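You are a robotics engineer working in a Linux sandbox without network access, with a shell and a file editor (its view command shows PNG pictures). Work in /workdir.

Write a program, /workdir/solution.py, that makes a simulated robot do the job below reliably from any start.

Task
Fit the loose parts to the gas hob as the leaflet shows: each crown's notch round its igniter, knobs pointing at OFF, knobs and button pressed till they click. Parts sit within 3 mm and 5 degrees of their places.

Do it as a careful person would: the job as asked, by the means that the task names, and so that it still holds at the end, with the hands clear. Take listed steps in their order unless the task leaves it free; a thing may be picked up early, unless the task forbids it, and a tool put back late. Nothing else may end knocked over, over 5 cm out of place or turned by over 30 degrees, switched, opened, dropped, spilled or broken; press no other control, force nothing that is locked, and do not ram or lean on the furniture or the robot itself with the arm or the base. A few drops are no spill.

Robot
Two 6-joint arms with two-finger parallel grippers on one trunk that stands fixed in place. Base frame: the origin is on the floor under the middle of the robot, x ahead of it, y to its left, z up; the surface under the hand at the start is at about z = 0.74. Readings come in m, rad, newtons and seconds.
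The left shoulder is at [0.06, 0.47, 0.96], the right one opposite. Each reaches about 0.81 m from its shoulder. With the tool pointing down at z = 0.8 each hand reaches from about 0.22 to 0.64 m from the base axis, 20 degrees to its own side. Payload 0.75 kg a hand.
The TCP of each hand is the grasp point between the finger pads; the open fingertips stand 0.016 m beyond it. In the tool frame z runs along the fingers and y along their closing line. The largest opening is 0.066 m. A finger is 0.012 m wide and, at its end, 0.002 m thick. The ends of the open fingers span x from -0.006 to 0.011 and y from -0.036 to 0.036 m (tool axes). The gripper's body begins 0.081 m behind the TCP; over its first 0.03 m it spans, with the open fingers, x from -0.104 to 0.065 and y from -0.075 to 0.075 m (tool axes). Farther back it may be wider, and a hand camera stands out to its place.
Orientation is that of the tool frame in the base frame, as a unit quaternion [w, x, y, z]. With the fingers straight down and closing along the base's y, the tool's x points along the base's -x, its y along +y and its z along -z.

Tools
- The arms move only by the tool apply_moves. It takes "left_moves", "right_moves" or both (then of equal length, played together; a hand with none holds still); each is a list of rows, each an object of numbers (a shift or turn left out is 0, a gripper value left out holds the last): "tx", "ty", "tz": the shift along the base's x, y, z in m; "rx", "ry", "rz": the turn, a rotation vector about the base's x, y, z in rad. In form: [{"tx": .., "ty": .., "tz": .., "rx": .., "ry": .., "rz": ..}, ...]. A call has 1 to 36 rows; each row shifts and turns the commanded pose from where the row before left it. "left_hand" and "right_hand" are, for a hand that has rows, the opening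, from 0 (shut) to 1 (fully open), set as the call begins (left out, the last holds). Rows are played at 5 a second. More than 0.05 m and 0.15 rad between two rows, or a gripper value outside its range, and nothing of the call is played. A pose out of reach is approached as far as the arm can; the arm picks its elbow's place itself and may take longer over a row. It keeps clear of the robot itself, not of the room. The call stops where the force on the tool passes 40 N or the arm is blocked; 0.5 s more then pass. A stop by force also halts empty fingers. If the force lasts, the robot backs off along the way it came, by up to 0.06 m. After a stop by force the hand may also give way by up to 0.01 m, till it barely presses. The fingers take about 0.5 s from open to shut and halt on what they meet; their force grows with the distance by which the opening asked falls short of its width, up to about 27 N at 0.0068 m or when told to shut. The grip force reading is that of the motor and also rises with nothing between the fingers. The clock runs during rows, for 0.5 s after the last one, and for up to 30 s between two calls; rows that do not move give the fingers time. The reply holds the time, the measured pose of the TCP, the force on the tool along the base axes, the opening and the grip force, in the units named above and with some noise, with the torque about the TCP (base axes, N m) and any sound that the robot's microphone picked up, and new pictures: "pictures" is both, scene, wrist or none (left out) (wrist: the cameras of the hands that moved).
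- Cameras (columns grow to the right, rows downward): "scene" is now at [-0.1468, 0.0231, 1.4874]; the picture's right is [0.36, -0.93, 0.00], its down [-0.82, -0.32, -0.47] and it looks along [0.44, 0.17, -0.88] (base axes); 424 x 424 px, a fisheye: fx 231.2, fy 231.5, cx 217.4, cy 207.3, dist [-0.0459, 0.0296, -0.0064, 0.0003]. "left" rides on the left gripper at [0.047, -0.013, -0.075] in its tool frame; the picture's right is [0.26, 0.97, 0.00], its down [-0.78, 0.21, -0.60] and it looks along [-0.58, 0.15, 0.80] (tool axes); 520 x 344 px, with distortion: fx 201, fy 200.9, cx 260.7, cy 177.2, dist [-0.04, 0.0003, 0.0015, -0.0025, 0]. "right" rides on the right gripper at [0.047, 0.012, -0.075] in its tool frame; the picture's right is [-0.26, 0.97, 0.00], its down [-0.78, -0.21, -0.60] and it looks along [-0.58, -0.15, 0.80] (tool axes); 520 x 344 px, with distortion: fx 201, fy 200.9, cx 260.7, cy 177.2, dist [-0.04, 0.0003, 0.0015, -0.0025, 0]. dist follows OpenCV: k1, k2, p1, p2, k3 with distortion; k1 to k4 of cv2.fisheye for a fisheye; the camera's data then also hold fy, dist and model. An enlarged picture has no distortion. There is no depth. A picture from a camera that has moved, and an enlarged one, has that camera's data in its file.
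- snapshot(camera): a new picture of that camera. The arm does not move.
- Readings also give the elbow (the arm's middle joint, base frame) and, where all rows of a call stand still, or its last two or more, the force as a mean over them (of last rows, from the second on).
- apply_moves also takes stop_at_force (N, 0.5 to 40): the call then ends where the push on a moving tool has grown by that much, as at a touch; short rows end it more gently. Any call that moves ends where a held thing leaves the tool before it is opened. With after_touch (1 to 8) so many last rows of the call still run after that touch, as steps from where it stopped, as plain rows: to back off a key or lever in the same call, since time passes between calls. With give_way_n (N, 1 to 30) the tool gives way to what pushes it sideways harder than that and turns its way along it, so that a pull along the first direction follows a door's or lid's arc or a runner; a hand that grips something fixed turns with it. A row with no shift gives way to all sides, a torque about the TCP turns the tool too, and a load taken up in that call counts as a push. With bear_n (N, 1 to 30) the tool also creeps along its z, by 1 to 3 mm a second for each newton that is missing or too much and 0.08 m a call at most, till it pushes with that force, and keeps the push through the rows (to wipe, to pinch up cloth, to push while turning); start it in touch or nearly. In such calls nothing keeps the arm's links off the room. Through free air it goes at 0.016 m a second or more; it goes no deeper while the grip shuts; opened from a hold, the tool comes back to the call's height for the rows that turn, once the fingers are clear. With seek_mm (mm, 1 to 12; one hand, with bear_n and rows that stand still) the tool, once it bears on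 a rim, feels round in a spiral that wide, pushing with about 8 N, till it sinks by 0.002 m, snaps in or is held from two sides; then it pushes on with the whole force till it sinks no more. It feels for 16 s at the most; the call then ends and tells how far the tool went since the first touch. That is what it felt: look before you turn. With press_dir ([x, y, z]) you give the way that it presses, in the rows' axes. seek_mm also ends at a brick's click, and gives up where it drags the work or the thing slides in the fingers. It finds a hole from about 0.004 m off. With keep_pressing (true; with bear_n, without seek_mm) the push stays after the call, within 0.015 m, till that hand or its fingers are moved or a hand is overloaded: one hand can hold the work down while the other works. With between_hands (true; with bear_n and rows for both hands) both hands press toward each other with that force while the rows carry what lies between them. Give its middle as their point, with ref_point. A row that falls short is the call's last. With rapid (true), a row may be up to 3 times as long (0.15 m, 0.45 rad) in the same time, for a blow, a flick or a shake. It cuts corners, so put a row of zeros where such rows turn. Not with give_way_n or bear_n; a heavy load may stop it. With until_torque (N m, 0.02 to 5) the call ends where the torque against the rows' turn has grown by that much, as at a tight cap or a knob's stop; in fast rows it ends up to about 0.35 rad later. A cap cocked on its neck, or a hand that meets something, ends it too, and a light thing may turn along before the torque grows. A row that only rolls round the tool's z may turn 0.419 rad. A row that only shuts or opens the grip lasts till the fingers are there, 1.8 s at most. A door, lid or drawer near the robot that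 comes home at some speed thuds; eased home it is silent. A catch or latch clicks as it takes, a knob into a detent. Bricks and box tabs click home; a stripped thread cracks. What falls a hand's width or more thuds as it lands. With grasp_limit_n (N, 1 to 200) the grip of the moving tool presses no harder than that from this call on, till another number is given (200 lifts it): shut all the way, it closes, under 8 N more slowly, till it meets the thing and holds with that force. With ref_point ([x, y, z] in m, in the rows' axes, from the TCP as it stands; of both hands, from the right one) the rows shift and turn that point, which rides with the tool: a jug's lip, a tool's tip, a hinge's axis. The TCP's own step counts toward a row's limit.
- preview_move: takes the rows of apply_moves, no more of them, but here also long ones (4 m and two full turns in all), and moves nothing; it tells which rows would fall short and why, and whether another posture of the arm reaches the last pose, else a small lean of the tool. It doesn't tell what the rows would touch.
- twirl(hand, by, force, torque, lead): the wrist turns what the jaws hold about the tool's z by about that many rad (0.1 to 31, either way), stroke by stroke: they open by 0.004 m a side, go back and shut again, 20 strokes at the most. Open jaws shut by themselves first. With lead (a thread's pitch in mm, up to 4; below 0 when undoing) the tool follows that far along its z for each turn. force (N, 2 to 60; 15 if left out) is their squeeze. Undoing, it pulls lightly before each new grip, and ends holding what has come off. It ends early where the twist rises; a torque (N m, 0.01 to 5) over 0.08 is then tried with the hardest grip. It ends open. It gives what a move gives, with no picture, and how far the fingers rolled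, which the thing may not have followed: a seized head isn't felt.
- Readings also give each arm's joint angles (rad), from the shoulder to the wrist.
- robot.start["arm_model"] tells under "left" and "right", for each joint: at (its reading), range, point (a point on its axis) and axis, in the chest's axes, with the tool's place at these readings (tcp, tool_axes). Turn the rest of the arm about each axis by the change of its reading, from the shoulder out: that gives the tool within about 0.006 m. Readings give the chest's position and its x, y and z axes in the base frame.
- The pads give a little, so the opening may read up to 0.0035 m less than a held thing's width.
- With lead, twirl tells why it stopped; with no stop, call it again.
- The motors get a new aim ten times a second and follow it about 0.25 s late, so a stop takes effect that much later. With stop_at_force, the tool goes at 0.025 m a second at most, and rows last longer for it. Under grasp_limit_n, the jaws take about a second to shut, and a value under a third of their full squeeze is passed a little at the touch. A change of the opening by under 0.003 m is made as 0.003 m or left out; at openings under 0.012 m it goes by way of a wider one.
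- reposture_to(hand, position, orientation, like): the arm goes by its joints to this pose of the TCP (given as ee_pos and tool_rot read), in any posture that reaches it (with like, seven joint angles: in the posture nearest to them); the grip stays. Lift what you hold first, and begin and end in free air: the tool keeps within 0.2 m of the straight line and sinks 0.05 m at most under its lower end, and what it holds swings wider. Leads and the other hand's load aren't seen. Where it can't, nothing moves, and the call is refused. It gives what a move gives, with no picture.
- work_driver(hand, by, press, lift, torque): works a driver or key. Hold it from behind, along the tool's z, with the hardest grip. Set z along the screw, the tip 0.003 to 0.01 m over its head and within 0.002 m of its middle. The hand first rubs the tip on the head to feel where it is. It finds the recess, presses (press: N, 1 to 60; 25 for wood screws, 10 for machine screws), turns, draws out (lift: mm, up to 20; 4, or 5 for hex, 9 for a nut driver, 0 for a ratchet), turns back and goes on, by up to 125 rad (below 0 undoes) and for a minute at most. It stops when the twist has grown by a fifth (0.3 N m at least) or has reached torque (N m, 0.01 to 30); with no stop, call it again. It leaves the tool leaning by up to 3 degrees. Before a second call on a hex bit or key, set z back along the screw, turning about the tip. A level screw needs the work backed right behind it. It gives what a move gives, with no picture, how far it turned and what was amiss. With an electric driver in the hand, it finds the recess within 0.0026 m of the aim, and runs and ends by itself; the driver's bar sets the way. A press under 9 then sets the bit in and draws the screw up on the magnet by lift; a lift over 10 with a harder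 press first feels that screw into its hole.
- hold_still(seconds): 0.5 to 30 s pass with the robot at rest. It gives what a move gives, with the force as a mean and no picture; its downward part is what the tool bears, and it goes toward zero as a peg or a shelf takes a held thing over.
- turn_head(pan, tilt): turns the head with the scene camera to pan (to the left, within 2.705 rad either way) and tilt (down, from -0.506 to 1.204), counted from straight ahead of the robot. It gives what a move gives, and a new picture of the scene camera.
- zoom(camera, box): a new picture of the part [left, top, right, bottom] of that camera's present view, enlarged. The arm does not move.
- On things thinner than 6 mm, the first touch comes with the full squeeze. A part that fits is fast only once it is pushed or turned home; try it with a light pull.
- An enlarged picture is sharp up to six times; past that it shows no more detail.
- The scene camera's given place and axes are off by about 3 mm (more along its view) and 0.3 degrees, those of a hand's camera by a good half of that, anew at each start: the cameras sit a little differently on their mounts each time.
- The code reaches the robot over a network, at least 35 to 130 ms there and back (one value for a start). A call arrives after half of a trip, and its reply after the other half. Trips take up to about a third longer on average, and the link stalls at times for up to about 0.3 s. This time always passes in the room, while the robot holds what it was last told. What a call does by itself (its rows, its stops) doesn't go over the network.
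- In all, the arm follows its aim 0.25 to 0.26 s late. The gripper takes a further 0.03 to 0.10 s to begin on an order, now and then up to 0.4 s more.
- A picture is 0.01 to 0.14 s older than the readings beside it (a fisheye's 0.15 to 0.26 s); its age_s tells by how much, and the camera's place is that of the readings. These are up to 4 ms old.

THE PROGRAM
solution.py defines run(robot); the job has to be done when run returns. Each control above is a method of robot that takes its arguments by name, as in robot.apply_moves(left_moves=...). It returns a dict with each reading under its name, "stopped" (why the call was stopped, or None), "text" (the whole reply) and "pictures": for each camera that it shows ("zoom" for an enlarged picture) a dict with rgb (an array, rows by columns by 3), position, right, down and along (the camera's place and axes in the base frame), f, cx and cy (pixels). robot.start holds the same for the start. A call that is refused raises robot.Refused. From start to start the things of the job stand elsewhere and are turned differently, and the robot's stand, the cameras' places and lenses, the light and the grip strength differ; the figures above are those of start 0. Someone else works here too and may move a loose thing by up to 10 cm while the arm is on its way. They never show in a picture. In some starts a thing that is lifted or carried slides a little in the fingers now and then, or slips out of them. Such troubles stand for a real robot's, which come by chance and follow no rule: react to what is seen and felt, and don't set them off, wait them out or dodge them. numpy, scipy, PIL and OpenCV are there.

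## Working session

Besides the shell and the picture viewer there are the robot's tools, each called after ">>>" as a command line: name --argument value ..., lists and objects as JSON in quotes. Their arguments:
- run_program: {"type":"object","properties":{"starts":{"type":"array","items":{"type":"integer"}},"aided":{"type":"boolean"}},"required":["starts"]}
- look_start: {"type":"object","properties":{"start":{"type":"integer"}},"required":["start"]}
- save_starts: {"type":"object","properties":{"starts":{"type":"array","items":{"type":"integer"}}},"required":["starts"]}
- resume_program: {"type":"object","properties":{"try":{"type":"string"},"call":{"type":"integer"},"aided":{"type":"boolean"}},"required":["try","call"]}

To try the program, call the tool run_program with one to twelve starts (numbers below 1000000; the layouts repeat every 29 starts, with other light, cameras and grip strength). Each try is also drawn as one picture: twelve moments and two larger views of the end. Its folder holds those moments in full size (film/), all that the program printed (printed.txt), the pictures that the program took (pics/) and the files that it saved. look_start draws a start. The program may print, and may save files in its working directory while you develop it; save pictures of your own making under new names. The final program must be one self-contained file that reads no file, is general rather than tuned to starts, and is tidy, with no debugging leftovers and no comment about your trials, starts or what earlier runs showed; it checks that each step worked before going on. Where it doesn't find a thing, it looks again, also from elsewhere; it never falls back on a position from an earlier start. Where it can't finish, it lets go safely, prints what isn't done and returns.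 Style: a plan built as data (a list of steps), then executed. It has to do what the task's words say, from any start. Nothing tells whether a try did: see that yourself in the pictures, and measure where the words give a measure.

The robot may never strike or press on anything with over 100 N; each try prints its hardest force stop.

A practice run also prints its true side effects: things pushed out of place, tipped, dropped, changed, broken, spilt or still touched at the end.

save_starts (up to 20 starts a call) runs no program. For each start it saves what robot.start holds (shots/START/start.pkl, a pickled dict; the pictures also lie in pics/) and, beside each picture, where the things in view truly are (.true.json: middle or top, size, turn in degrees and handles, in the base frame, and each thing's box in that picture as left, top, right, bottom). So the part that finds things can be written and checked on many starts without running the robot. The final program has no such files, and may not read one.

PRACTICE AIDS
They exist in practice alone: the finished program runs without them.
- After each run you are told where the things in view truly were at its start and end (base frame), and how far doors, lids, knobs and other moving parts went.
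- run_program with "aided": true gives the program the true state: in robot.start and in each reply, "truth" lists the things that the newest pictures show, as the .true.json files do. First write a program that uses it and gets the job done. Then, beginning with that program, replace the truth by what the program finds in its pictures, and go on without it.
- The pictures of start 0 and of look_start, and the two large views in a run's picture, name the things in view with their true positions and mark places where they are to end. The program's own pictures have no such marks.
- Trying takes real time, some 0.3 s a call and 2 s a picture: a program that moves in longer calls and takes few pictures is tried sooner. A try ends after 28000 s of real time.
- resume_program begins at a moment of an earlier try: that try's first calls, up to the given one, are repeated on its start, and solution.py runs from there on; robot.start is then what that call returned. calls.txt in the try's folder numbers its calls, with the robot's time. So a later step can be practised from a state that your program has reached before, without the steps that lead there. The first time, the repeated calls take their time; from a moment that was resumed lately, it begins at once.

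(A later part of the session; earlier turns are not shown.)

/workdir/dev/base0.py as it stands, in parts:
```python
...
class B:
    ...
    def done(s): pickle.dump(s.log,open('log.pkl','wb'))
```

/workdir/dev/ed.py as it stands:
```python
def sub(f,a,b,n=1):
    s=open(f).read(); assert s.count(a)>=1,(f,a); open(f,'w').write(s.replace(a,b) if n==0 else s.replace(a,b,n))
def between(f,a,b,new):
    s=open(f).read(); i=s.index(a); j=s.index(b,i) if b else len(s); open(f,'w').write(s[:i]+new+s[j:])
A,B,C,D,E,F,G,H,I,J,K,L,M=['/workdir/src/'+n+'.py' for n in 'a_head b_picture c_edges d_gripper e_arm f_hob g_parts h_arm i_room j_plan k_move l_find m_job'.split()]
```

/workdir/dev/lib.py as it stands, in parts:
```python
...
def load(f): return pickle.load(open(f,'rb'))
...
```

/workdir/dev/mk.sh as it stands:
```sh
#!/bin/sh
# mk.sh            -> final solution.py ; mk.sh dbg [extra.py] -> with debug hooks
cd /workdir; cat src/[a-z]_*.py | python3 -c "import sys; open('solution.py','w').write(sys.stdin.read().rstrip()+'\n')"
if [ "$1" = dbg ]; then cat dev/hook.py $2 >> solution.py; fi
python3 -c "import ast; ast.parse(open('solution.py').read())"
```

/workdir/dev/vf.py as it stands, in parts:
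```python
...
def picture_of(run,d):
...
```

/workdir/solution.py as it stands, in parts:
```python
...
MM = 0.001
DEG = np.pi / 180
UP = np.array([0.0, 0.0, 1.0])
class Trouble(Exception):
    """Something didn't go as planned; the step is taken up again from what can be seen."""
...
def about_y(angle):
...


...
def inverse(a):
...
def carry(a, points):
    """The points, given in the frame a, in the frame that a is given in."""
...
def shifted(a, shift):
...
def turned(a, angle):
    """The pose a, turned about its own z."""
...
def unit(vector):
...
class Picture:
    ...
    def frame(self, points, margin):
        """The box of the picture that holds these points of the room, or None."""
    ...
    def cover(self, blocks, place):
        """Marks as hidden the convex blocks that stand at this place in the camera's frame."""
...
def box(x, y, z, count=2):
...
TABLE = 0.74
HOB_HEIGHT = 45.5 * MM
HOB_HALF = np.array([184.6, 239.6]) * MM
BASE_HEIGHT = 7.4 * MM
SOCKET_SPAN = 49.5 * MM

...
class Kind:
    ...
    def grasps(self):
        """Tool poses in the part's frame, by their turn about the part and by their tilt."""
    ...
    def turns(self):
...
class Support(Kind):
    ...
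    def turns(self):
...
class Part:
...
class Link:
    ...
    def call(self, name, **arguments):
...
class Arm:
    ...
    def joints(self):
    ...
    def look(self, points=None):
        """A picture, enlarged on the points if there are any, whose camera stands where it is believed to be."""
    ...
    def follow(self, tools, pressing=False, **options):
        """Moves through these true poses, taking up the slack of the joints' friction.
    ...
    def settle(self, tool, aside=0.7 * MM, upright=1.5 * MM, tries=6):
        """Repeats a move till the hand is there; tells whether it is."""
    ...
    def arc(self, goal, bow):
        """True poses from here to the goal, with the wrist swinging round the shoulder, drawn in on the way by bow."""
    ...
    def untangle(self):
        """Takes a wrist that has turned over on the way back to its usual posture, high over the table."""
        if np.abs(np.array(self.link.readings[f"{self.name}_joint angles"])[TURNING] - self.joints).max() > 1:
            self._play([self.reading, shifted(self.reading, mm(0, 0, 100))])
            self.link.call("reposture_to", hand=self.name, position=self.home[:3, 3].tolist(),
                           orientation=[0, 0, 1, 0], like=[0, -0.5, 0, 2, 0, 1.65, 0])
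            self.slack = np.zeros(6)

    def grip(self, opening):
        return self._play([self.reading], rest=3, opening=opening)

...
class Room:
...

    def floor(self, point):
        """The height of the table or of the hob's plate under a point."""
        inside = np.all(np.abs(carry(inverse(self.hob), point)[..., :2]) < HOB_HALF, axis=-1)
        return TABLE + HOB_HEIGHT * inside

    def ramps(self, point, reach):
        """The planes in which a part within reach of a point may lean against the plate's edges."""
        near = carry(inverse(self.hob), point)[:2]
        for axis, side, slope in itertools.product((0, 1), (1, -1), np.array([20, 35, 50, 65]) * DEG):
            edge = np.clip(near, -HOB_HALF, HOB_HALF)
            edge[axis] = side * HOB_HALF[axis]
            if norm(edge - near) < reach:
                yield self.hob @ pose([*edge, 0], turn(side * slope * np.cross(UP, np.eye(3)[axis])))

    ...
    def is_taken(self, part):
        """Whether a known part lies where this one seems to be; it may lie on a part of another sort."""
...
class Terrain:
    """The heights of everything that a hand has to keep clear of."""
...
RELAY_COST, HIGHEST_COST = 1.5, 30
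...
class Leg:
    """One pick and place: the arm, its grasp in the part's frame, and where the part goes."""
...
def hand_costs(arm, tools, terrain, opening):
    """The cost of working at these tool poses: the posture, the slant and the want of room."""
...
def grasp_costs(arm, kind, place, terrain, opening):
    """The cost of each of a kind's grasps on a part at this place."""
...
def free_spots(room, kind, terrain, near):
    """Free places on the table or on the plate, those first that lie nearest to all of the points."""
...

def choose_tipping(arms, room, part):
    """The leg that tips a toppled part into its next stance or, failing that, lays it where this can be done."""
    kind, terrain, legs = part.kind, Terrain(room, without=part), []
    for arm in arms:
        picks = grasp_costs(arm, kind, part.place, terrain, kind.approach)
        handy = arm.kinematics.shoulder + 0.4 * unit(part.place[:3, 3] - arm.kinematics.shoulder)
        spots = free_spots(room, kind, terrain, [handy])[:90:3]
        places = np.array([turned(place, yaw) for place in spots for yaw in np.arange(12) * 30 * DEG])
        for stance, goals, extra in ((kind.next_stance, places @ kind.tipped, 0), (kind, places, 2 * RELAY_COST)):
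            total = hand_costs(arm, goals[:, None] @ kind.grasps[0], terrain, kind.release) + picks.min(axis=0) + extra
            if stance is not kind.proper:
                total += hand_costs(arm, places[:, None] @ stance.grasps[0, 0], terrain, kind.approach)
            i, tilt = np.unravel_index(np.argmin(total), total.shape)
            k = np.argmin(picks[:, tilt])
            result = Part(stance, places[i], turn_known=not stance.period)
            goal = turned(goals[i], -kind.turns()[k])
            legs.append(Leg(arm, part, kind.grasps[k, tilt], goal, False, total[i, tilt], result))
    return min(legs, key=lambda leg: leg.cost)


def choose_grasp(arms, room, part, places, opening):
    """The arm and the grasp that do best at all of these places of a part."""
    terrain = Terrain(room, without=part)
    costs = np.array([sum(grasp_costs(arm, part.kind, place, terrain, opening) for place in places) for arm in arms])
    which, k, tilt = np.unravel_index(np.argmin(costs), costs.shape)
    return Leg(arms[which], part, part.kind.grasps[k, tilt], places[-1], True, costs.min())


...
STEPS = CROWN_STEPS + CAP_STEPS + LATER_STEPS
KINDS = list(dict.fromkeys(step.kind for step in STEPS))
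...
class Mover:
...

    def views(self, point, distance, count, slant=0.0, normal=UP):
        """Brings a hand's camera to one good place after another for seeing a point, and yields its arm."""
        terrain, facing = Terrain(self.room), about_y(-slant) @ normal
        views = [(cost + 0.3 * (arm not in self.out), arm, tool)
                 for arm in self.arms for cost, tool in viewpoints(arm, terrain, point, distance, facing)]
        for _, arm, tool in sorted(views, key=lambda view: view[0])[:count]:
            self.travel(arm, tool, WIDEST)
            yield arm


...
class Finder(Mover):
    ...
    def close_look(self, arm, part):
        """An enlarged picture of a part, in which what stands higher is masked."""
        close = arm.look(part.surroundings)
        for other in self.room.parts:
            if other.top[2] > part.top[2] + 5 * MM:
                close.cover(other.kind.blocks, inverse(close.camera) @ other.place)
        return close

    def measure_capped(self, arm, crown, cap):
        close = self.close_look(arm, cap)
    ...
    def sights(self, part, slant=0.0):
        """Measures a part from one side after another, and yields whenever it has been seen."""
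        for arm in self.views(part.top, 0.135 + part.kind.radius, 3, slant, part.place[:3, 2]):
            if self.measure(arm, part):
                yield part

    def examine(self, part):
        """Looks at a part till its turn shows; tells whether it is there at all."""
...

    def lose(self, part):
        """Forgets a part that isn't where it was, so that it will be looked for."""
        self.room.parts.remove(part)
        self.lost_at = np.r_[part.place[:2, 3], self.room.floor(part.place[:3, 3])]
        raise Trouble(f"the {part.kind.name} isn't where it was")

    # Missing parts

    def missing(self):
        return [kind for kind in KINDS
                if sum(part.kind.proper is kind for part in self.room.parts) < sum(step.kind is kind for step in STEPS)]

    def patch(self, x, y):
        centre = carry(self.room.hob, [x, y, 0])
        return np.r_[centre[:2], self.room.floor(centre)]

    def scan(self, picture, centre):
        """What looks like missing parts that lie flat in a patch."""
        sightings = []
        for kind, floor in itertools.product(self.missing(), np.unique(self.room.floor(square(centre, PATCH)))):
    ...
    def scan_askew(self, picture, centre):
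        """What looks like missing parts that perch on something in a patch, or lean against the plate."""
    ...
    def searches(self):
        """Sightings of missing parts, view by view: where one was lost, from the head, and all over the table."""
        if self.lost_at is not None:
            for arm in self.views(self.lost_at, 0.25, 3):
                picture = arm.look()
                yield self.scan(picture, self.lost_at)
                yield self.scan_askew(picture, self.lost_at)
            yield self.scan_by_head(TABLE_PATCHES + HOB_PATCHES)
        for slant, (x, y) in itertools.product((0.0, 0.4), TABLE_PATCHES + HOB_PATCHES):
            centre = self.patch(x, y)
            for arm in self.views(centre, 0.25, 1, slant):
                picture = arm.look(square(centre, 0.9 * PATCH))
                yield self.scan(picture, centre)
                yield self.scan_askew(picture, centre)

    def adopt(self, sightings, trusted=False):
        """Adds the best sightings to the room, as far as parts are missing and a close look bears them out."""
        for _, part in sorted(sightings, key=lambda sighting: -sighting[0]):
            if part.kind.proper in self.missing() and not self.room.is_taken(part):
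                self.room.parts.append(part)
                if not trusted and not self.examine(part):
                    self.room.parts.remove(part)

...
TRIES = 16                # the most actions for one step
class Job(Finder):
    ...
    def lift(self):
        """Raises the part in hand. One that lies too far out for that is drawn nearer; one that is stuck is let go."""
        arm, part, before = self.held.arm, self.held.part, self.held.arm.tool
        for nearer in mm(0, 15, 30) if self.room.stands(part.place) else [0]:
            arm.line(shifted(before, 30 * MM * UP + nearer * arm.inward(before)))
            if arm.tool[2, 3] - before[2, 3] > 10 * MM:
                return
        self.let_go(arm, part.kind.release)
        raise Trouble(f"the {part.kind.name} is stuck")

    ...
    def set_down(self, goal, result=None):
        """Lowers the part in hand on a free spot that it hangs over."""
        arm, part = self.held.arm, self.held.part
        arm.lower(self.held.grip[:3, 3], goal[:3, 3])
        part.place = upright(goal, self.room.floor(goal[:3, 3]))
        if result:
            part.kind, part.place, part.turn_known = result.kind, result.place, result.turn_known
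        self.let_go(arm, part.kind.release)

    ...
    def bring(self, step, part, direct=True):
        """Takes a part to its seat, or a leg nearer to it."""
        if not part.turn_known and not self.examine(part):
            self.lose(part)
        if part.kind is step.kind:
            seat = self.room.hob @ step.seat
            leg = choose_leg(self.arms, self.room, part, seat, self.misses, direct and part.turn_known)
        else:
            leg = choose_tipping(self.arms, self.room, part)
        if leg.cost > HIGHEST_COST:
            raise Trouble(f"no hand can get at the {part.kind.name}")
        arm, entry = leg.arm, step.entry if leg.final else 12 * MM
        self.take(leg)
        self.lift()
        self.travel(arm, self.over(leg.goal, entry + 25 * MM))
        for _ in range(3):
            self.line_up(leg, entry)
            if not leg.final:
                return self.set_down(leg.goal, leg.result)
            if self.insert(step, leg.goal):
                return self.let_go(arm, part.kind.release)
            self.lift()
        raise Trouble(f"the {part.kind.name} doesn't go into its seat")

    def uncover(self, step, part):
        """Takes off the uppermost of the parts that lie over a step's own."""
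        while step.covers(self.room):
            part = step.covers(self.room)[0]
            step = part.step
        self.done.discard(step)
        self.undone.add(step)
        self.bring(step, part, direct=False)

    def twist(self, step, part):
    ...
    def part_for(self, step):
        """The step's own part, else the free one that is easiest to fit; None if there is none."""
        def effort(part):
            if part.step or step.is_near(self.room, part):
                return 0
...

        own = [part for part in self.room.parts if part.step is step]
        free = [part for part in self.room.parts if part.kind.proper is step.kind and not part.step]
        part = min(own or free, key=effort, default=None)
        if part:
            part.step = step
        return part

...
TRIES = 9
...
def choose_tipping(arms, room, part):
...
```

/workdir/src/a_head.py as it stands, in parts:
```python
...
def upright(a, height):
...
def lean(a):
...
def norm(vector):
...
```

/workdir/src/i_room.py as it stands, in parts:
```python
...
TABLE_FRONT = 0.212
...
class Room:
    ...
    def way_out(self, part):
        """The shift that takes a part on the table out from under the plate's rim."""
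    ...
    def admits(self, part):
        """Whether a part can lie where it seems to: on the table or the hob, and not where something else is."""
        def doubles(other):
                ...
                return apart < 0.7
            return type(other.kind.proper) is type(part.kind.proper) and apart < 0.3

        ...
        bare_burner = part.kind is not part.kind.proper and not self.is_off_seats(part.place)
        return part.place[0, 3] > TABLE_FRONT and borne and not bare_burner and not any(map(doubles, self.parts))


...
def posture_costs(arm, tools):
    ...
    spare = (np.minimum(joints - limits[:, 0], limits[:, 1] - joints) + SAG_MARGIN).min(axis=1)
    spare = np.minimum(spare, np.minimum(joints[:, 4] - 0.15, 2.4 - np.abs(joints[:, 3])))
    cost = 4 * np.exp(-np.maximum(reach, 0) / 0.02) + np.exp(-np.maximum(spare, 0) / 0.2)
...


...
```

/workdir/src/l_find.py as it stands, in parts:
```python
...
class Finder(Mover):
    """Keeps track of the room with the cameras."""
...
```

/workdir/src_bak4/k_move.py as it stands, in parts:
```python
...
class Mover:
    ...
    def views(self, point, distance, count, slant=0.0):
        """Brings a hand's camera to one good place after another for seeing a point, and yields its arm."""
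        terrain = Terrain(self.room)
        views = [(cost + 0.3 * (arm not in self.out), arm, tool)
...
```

```bash
cd /workdir; cat > /tmp/e3.py <<'EOF'
exec(open('/workdir/dev/ed.py').read())
# hob: overhang
sub(F, "BASE_HEIGHT = 7.4 * MM\n", "OVERHANG = 20 * MM        # of the plate over the body\nBASE_HEIGHT = 7.4 * MM\n")
between(I, "    def floor(self, point):", "    def ramps(", '''    def floor(self, point):
        """The height of the table or of the hob's plate under a point."""
        local = carry(inverse(self.hob), point)
        half = HOB_HALF - OVERHANG * (local[..., 2:] < -HOB_HEIGHT / 2)
        return TABLE + HOB_HEIGHT * np.all(np.abs(local[..., :2]) < half, axis=-1)

    def plate_near(self, point):
        """The block of the plate round a point, in the hob's frame."""
        corners = carry(inverse(self.hob), point) * [1, 1, 0] + box((-60, 60), (-60, 60), (-3, 0))
        return np.c_[np.clip(corners[:, :2], -HOB_HALF, HOB_HALF), corners[:, 2]]

''')
sub(I, "return type(other.kind.proper) is type(part.kind.proper) and apart < 0.3", "return type(other.kind.proper) is type(part.kind.proper) and apart < 0.3")
sub(I, "        return part.place[0, 3] > TABLE_FRONT and borne and not bare_burner and not any(map(doubles, self.parts))",
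"""        taken = any(doubles(other) for other in self.parts if other is not part)
        return part.place[0, 3] > TABLE_FRONT and borne and not bare_burner and not taken""")
between(I, "def choose_tipping(", "def choose_grasp(", '''def choose_tipping(arms, room, part):
    """The leg that tips a toppled part into its next stance or, failing that, lays it where this can be done."""
    kind, terrain, legs = part.kind, Terrain(room, without=part), []
    for arm in arms:
        picks = grasp_costs(arm, kind, part.place, terrain, kind.approach)
        handy = arm.kinematics.shoulder + 0.4 * unit(part.place[:3, 3] - arm.kinematics.shoulder)
        spots = free_spots(room, kind, terrain, [handy])[:90:3]
        places = np.array([turned(place, yaw) for place in spots for yaw in np.arange(12) * 30 * DEG])
        tips, lays = (hand_costs(arm, goals[:, None] @ kind.grasps[0], terrain, kind.release)
                      for goals in (places @ kind.tipped, places))
        if kind.next_stance is not kind.proper:
            tips += hand_costs(arm, places[:, None] @ kind.next_stance.grasps[0, 0], terrain, kind.approach)
        lays += (lays + tips.min(axis=0)).min(axis=1, keepdims=True) + RELAY_COST
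        for stance, goals, costs in ((kind.next_stance, places @ kind.tipped, tips), (kind, places, lays)):
            total = costs + picks.min(axis=0)
            i, tilt = np.unravel_index(np.argmin(total), total.shape)
            k = np.argmin(picks[:, tilt])
            result = Part(stance, places[i], turn_known=not stance.period)
            goal = turned(goals[i], -kind.turns()[k])
            legs.append(Leg(arm, part, kind.grasps[k, tilt], goal, False, total[i, tilt], result))
    return min(legs, key=lambda leg: leg.cost)


''')
# finder
sub(L, """                close.cover(other.kind.blocks, inverse(close.camera) @ other.place)
        return close""", """                close.cover(other.kind.blocks, inverse(close.camera) @ other.place)
        if self.room.way_out(part).any():
            close.cover([self.room.plate_near(part.top)], inverse(close.camera) @ self.room.hob)
        return close""")
sub(L, """        for arm in self.views(part.top, 0.135 + part.kind.radius, 3, slant, part.place[:3, 2]):""",
"""        facing = about_y(-slant) @ unit(part.place[:3, 2] + self.room.way_out(part) / (40 * MM))
        for arm in self.views(part.top, 0.135 + part.kind.radius, 3, facing):""")
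sub(L, "for arm in self.views(centre, 0.25, 1, slant):", "for arm in self.views(centre, 0.25, 1, about_y(-slant) @ UP):")
sub(K, "def views(self, point, distance, count, slant=0.0, normal=UP):", "def views(self, point, distance, count, facing=UP):")
sub(K, "terrain, facing = Terrain(self.room), about_y(-slant) @ normal", "terrain = Terrain(self.room)")
between(L, "    def lose(self, part):", "    def patch(", '''    def lose(self, part):
        """Forgets a part that isn't where it was, so that it will be looked for."""
        self.room.parts.remove(part)
        self.lost_at = part.place[:3, 3]
        raise Trouble(f"the {part.kind.name} isn't where it was")

    def give_up(self, part):
        """Passes over a part that no hand can get at, so that another one will be looked for."""
        part.given_up, part.step = True, None
        self.lost_at = part.place[:3, 3]
        raise Trouble(f"no hand can get at the {part.kind.name}")

    # Missing parts

    def missing(self):
        known = [part.kind.proper for part in self.room.parts if not part.given_up]
        return [kind for kind in KINDS if known.count(kind) < sum(step.kind is kind for step in STEPS)]

''')
sub(L, """            for arm in self.views(self.lost_at, 0.25, 3):
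                picture = arm.look()
                yield self.scan(picture, self.lost_at)
                yield self.scan_askew(picture, self.lost_at)""", """            centre = np.r_[self.lost_at[:2], self.room.floor(self.lost_at)]
            for arm in self.views(centre, 0.25, 3):
                picture = arm.look()
                yield self.scan(picture, centre)
                yield self.scan_askew(picture, centre)""")
sub(L, """and not self.room.is_taken(part):
                self.room.parts.append(part)
                if not trusted and not self.examine(part):""", """and self.room.admits(part):
                self.room.parts.append(part)
                if not trusted and not (self.examine(part) and self.room.admits(part)):""")
# job
sub(M, """        arm, part, before = self.held.arm, self.held.part, self.held.arm.tool
""", """        arm, part = self.held.arm, self.held.part
        if self.room.way_out(part).any():
            arm.settle(shifted(arm.tool, self.room.way_out(part) + 2 * MM * UP), 2 * MM, 3 * MM, tries=3)
        before = arm.tool
""")
sub(M, """            raise Trouble(f"no hand can get at the {part.kind.name}")
        arm, entry""", """            self.give_up(part)
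        arm, entry""")
sub(M, """        free = [part for part in self.room.parts if part.kind.proper is step.kind and not part.step]
""", """        free = [part for part in self.room.parts if part.kind.proper is step.kind and not (part.step or part.given_up)]
""")
sub(M, """        self.done.discard(step)
        while self.tries[step] < TRIES:""", """        self.done.discard(step)
        for part in self.room.parts:
            part.given_up = False
        while self.tries[step] < TRIES:""")
sub(M, """f"no {step.kind.name} was found\"""", """f"no {step.kind.name} was found that a hand can get at\"""")
sub(H, """            self.link.call("reposture_to", hand=self.name, position=self.home[:3, 3].tolist(),
                           orientation=[0, 0, 1, 0], like=[0, -0.5, 0, 2, 0, 1.65, 0])
""", """            try:
                self.link.call("reposture_to", hand=self.name, position=self.home[:3, 3].tolist(),
                               orientation=[0, 0, 1, 0], like=[0, -0.5, 0, 2, 0, 1.65, 0])
            except Trouble:
                self.follow(self.arc(self.home, 0))
""")
sub(I, "2.4 - np.abs(joints[:, 3])", "2.1 - np.abs(joints[:, 3])")
EOF
python3 /tmp/e3.py; sh dev/mk.sh && python3 -m pyflakes solution.py 2>&1 | head; cat dev/lib.py; python3 dev/camp.py 025 v
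```

```text
python3.13: No module named pyflakes
import pickle,glob,sys,time,os
for f in sorted(glob.glob('/workdir/src/[a-z]_*.py')): exec(compile(open(f).read(),f,'exec'))
np.set_printoptions(precision=4,suppress=True,linewidth=170)
def load(f): return pickle.load(open(f,'rb'))
def quat(q): return Rotation.from_quat([q[1],q[2],q[3],q[0]]).as_matrix()
def readpose(r,h): return pose(r[h+'_ee_pos'],quat(r[h+'_tool_rot']))
def draw(pic,items,scale=2,text=None):
    im=cv2.resize(np.ascontiguousarray(pic.rgb[:,:,::-1]),None,fx=scale,fy=scale,interpolation=cv2.INTER_CUBIC)
    im=(255*(im/255.)**0.7).astype(np.uint8)
    m=cv2.resize(pic.hidden.astype(np.uint8),None,fx=scale,fy=scale,interpolation=cv2.INTER_NEAREST)
    cv2.drawContours(im,cv2.findContours(m,cv2.RETR_LIST,cv2.CHAIN_APPROX_NONE)[0],-1,(255,0,255),1)
    for shape,place,col in items:
        rows=visible_edges(pic,shape,place)
        for u in pic.pixels(carry(place,rows[:,:3])):
            cv2.circle(im,tuple(np.rint(((u+.5)*scale-.5)*16).astype(int)),12,col,-1,cv2.LINE_AA,4)
    if text: cv2.putText(im,text,(3,14),0,.5,(0,255,255),1)
    return im
def grid(L,cols,f='/workdir/view/a.png'):
    h=max(i.shape[0] for i in L); w=max(i.shape[1] for i in L)
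    L=[np.pad(i,((0,h-i.shape[0]),(0,w-i.shape[1]),(0,0))) for i in L]
    while len(L)%cols: L.append(L[0]*0)
    cv2.imwrite(f,np.vstack([np.hstack(L[i:i+cols]) for i in range(0,len(L),cols)]))
_mounts={}
def mount_of(run,h):
    if (run,h) not in _mounts:
        s=int(run.rstrip('/').split('start')[-1]); d=load(f'/workdir/shots/{s}/start.pkl'); P=Picture(d['pictures'][h]); e=inverse(P.camera)@readpose(d,h)
        _mounts[run,h]=inverse(fit_shape([P],finger_shape(.066),e,spread(1.5*MM,.15*DEG)).place)
    return _mounts[run,h]
def handpic(run,n,h):
    p=load(f'/workdir/runs/{run}/{n}.pkl'); P=Picture(p); P.read=p['read']; P.tool=readpose(P.read,h); P.mount=mount_of(run,h)
    P.cover(finger_blocks(P.read[h+'_grip_width']),inverse(P.mount)); return P
def plot(series,w=330,h=230,title='',lines=True):
    im=np.full((h,w,3),255,np.uint8); A=np.vstack([np.c_[x,y] for x,y in series]); lo,hi=A.min(0),A.max(0); hi=np.maximum(hi,lo+1e-9)
    f=lambda p:(int(30+(p[0]-lo[0])/(hi[0]-lo[0])*(w-40)),int(h-18-(p[1]-lo[1])/(hi[1]-lo[1])*(h-36)))
    cv2.line(im,f((lo[0],0)),f((hi[0],0)),(200,200,200)); cv2.line(im,f((0,lo[1])),f((0,hi[1])),(200,200,200))
    for (x,y),c in zip(series,[(200,0,0),(0,0,220),(0,150,0),(150,0,150),(0,150,150),(0,0,0)]*5):
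        P=[f(p) for p in zip(x,y)]
        for p in P: cv2.circle(im,p,2,c,-1)
        if lines:
            for a,b in zip(P,P[1:]): cv2.line(im,a,b,c)
    cv2.putText(im,'%s x[%.3g,%.3g] y[%.3g,%.3g]'%(title,lo[0],hi[0],lo[1],hi[1]),(2,12),0,.4,(0,0,0)); return im
def kept(f):
    D,k=load(f); L=[]
    for d in D:
        p=Picture.__new__(Picture); p.__dict__.update(d); L.append(p)
    return L,k
def mmdeg(g): return (g*[1e3,1e3,1e3,57.3,57.3,57.3]).round(1)
025_start0 50 edge small crown [  10. -259.   28.] -> [   7. -253.   29.] 66 None
025_start0 389 edge medium cap [ -82. -235.   38.] -> [ -85. -235.   52.] 0 ('toppled medium cap', [-86.0, -234.0, 0.0, 0.0, 0.0, -0.0])
025_start0 598 plate pan support [36. 28. 71.] -> [37. 28. 85.] 19 None
025_start0 643 edge knob [-122. -234.   43.] -> None None ('toppled knob', [-242.0, -200.0, -47.0, 2.0, 23.0, -1.0])
025_start0 669 plate knob [-142. -220.   35.] -> None None ('knob', [-139.0, -226.0, 0.0, 0.0, 0.0, 14.0])
025_start0 769 edge knob [-160. -265.   38.] -> None None ('toppled knob', [-242.0, -238.0, -46.0, 25.0, 23.0, -5.0])
025_start0 823 edge spark button [ -84. -241.   40.] -> None None ('spark button', [-80.0, -243.0, 14.0, 0.0, 0.0, 0.0])
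025_start0 848 plate spark button [ -61. -211.   47.] -> None None ('toppled spark button', [-23.0, -175.0, 0.0, 0.0, 0.0, 178.0])
025_start1 100 edge medium crown [ -83. -244.   46.] -> [ -75. -314.   22.] 156 None
025_start1 286 edge medium cap [-129. -260.   39.] -> [-130. -260.   23.] 49 ('toppled medium crown', [-65.0, -307.0, -36.0, -16.0, 0.0, -0.0])
025_start1 423 plate pan support [-102.  188.   84.] -> [-95. 184.  74.] 5 ('toppled medium cap', [-88.0, 60.0, 8.0, -1.0, 1.0, 0.0])
025_start1 528 edge pan support [-11. 265.  24.] -> [-122.  193.   66.] 4 ('pan support', [3.0, 262.0, -18.0, -26.0, -11.0, -44.0])
025_start1 614 edge knob [-121. -246.   30.] -> [ -79. -236.   18.] 84 ('toppled knob', [-242.0, -201.0, -46.0, 0.0, 0.0, 0.0])
025_start1 650 plate knob [-110. -218.   42.] -> [ -79. -236.   18.] 84 ('knob', [-108.0, -228.0, 0.0, 0.0, 0.0, -22.0])
025_start2 90 edge small crown [-130. -258.   46.] -> [-134. -305.   23.] 136 ('small crown', [-213.0, -125.0, -20.0, 17.0, -74.0, -22.0])
025_start2 127 edge medium crown [ -86. -234.   41.] -> None None ('medium crown', [-82.0, -236.0, 0.0, 0.0, 0.0, 131.0])
025_start2 215 edge medium crown [  52. -279.   27.] -> None None ('medium crown', [40.0, -320.0, -46.0, 0.0, 0.0, -0.0])
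025_start2 248 plate medium crown [  32. -156.   52.] -> None None ('medium crown', [23.0, -152.0, 6.0, -5.0, -16.0, 86.0])
025_start2 315 table medium cap [  58. -469.   -9.] -> None None ('medium cap', [60.0, -472.0, -46.0, 0.0, 0.0, -0.0])
025_start2 372 plate medium cap [  4. -31.  43.] -> None None ('medium cap', [4.0, -30.0, -1.0, 1.0, -1.0, -0.0])
025_start2 629 edge pan support [148. 253.  71.] -> [131. 220.  59.] 41 None
025_start3 538 edge medium cap [ -44. -261.   30.] -> [ -44. -250.   30.] 75 ('toppled medium cap', [95.0, -129.0, 1.0, -1.0, -0.0, -0.0])
025_start3 774 plate pan support [118. 138.  83.] -> [165. 142.  71.] 23 None
025_start3 1130 edge knob [-136. -251.   53.] -> [-165. -242.   20.] 51 None
025_start4 49 table small crown [  61. -291.   21.] -> None None ('toppled small crown', [108.0, -264.0, -46.0, 0.0, 0.0, 0.0])
025_start4 74 edge medium crown [ -40. -241.   34.] -> None None ('toppled medium crown', [-37.0, -328.0, -46.0, 0.0, 0.0, -0.0])
025_start4 102 edge medium crown [  51. -246.   24.] -> None None ('toppled medium crown', [47.0, -352.0, -46.0, 0.0, 0.0, 0.0])
025_start4 146 edge pan support [ 86. 295.  33.] -> None None ('pan support', [92.0, 271.0, -18.0, -21.0, 2.0, 12.0])
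025_start4 169 plate pan support [-117.  175.   32.] -> None None ('pan support', [-104.0, 174.0, 0.0, 0.0, 0.0, -16.0])
025_start4 222 edge pan support [ 91. 312.  70.] -> None None None
025_start4 269 plate pan support [ 81. 212.  39.] -> None None ('pan support', [84.0, 213.0, 2.0, -14.0, 2.0, -18.0])
025_start4 323 edge knob [-115. -251.   40.] -> None None None
025_start4 432 edge knob [-126. -234.   43.] -> None None ('toppled knob', [-78.0, -295.0, -46.0, 7.0, 4.0, -125.0])
025_start4 595 edge spark button [ -34. -231.   42.] -> None None ('spark button', [-36.0, -233.0, 0.0, 0.0, 0.0, -0.0])
025_start5 158 edge medium crown [ 124. -246.   34.] -> [ 137. -338.   11.] 180 ('toppled medium crown', [89.0, -134.0, 5.0, -1.0, -3.0, -0.0])
025_start5 432 edge knob [-136. -266.   45.] -> [ -45. -242.   18.] 99 ('toppled knob', [-242.0, -232.0, -45.0, -1.0, 7.0, 0.0])
025_start5 568 edge knob [-160. -268.   39.] -> [ -45. -242.   18.] 99 ('knob', [-160.0, -256.0, -46.0, 0.0, 0.0, -54.0])
025_start5 586 plate knob [-108. -196.   51.] -> [ -45. -242.   18.] 99 ('toppled knob', [-32.0, -151.0, 0.0, -0.0, -0.0, -158.0])
025_start6 375 table medium cap [   9. -443.  -11.] -> [  11. -456.    6.] 0 ('toppled medium cap', [6.0, -456.0, -46.0, 0.0, 0.0, 0.0])
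025_start6 529 plate pan support [-71. 220.  82.] -> [-60. 228.  69.] 0 None
025_start7 736 plate pan support [135. 156.  93.] -> [164. 147.  71.] 23 None
025_start7 1038 plate knob [-136. -145.   58.] -> None None None
025_start7 1254 edge knob [-167. -260.   47.] -> None None None
('button', 'edge') {'unseen!': 2, 'side': 2, 'over': 2, 'flat': 1}
('button', 'plate') {'unseen!': 1, 'side': 1, 'flat': 1}
('button', 'table') {'side': 1, 'flat': 1}
('cap', 'edge') {'flat!': 1, 'lean!': 1, 'flat': 4, 'side!': 1, 'over': 2}
('cap', 'plate') {'unseen!': 1, 'flat': 3, 'lean': 1}
('cap', 'table') {'flat': 1, 'unseen!': 1, 'flat!': 1}
('crown', 'edge') {'lean!': 1, 'lean': 2, 'over': 3, 'over!': 3, 'unseen!': 4, 'flat': 7}
('crown', 'plate') {'flat': 8, 'unseen!': 1, 'lean': 1}
('crown', 'table') {'flat': 4, 'unseen!': 1}
('knob', 'edge') {'unseen!': 5, 'side@edge!': 3, 'side@edge': 1, 'side': 5, 'flat': 2, 'lean@edge!': 1, 'over': 1}
('knob', 'plate') {'unseen!': 2, 'side@edge!': 2, 'side': 4, 'flat': 2}
('knob', 'table') {'side': 1, 'flat': 3}
('support', 'edge') {'lean': 12, 'flat': 2, 'flat!': 1, 'lean!': 1, 'unseen!': 2}
('support', 'plate') {'flat': 4, 'lean!': 3, 'flat!': 2, 'lean': 3, 'unseen!': 2}
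('support', 'table') {'flat': 3}
```

```bash
cd /workdir; cat > dev/t41.py <<'EOF'
"""offline: scans of a campaign -> which lost parts are sighted, and which false sightings pass"""
__name__='x'
exec(open('/workdir/dev/vf.py').read())
TN = {'small crown': 'small burner crown', 'medium crown': 'medium burner crown', 'small cap': 'small burner cap', 'medium cap': 'medium burner cap', 'pan support': 'pan support', 'knob': 'hob knob', 'spark button': 'spark button cap'}
ALL={k.name + ('' if k.proper is k else ' ' + type(k).__name__):k for k in KINDS + [t for k in KINDS for t in k.toppled]}
def scans(run):
    f=open(f'/workdir/runs/{run}/scans.pkl','rb'); L=[]
    while True:
        try: L.append(pickle.load(f))
        except Exception: return L
def finder_of(s):
    F=Finder.__new__(Finder); F.room=Room(s['hob'],s['leaflet'],[Part(ALL[n],p,True) for n,p in s['parts']]); F.lost_at=s['lost']; return F
def lost_truth(s,F):
    out=[]
    for t in s['truth']:
        for k in F.missing():
            if t['name']==TN[k.name]:
                c=np.array(t['centre'])-s['thob']*[1,1,0]; c=carry(upright(F.room.hob,0),c)
                if all(norm(c-carry(p.place,p.kind.height/2*UP))>0.02 for p in F.room.parts if p.kind.proper is k): out.append((k,c,t['tilt']))
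    return out
def md(g): return '[' + ' '.join('%.0f' % v for v in np.asarray(g) * 1e3) + ']'
if len(sys.argv)>1 and 'start' in sys.argv[1]:
  only=[int(a) for a in sys.argv[2:]]
  for run in [sys.argv[1]]:
    for s in scans(run):
        if s['lost'] is None or 'number' not in s['pic']: continue
        if only and not any(0<=s['pic']['number']-o<40 for o in only): continue
        F=finder_of(s); p=picture_of(run,s['pic']); T=lost_truth(s,F); H=inverse(F.room.hob)
        T=[t for t in T if norm(t[1][:2]-s['centre'][:2])<0.16]
        res=[]
        for tag,S in (('flat',F.scan(p,s['centre'])),('askew',F.scan_askew(p,s['centre']) if p.name!='zoom' or p.focal[0]<900 and p.camera[2,3]<1.3 else [])):
            for m,q in sorted(S,key=lambda x:-x[0]):
                mid=carry(q.place,q.kind.height/2*UP)
                good=any(k is q.kind.proper and norm(mid-c)<0.02 and (tilt>78)==(q.kind is not k) for k,c,tilt in T)
                if F.room.admits(q) or good:
                    r='%s:%s%s %s m%.2f l%.0f%s'%(tag,'' if good else 'FALSE ',type(q.kind).__name__,md(carry(H,mid)),m,lean(q.place)/DEG,'' if F.room.admits(q) else ' REFUSED')
                    if not good or not any(('FALSE' not in x and x.startswith(tag)) for x in res): res.append(r)
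        if T or res: print(run[-6:],s['pic']['number'],'head' if p.camera[2,3]>1.3 else 'hand','|',[(k.name,md(carry(H,c)),round(t)) for k,c,t in T],'|',res[:5],flush=True)
EOF
(for i in 0 1 2 3; do timeout 550 python3 dev/t41.py 025_start$i > /tmp/t41_$i.txt 2>&1; done &
for i in 4 5 6 7; do timeout 550 python3 dev/t41.py 025_start$i > /tmp/t41_$i.txt 2>&1; done; wait); wc -l /tmp/t41_*
```

```text
Still running in the background as job /tmp/bash_jobs.1000/c3d5930f6073 (pid 9724).
```

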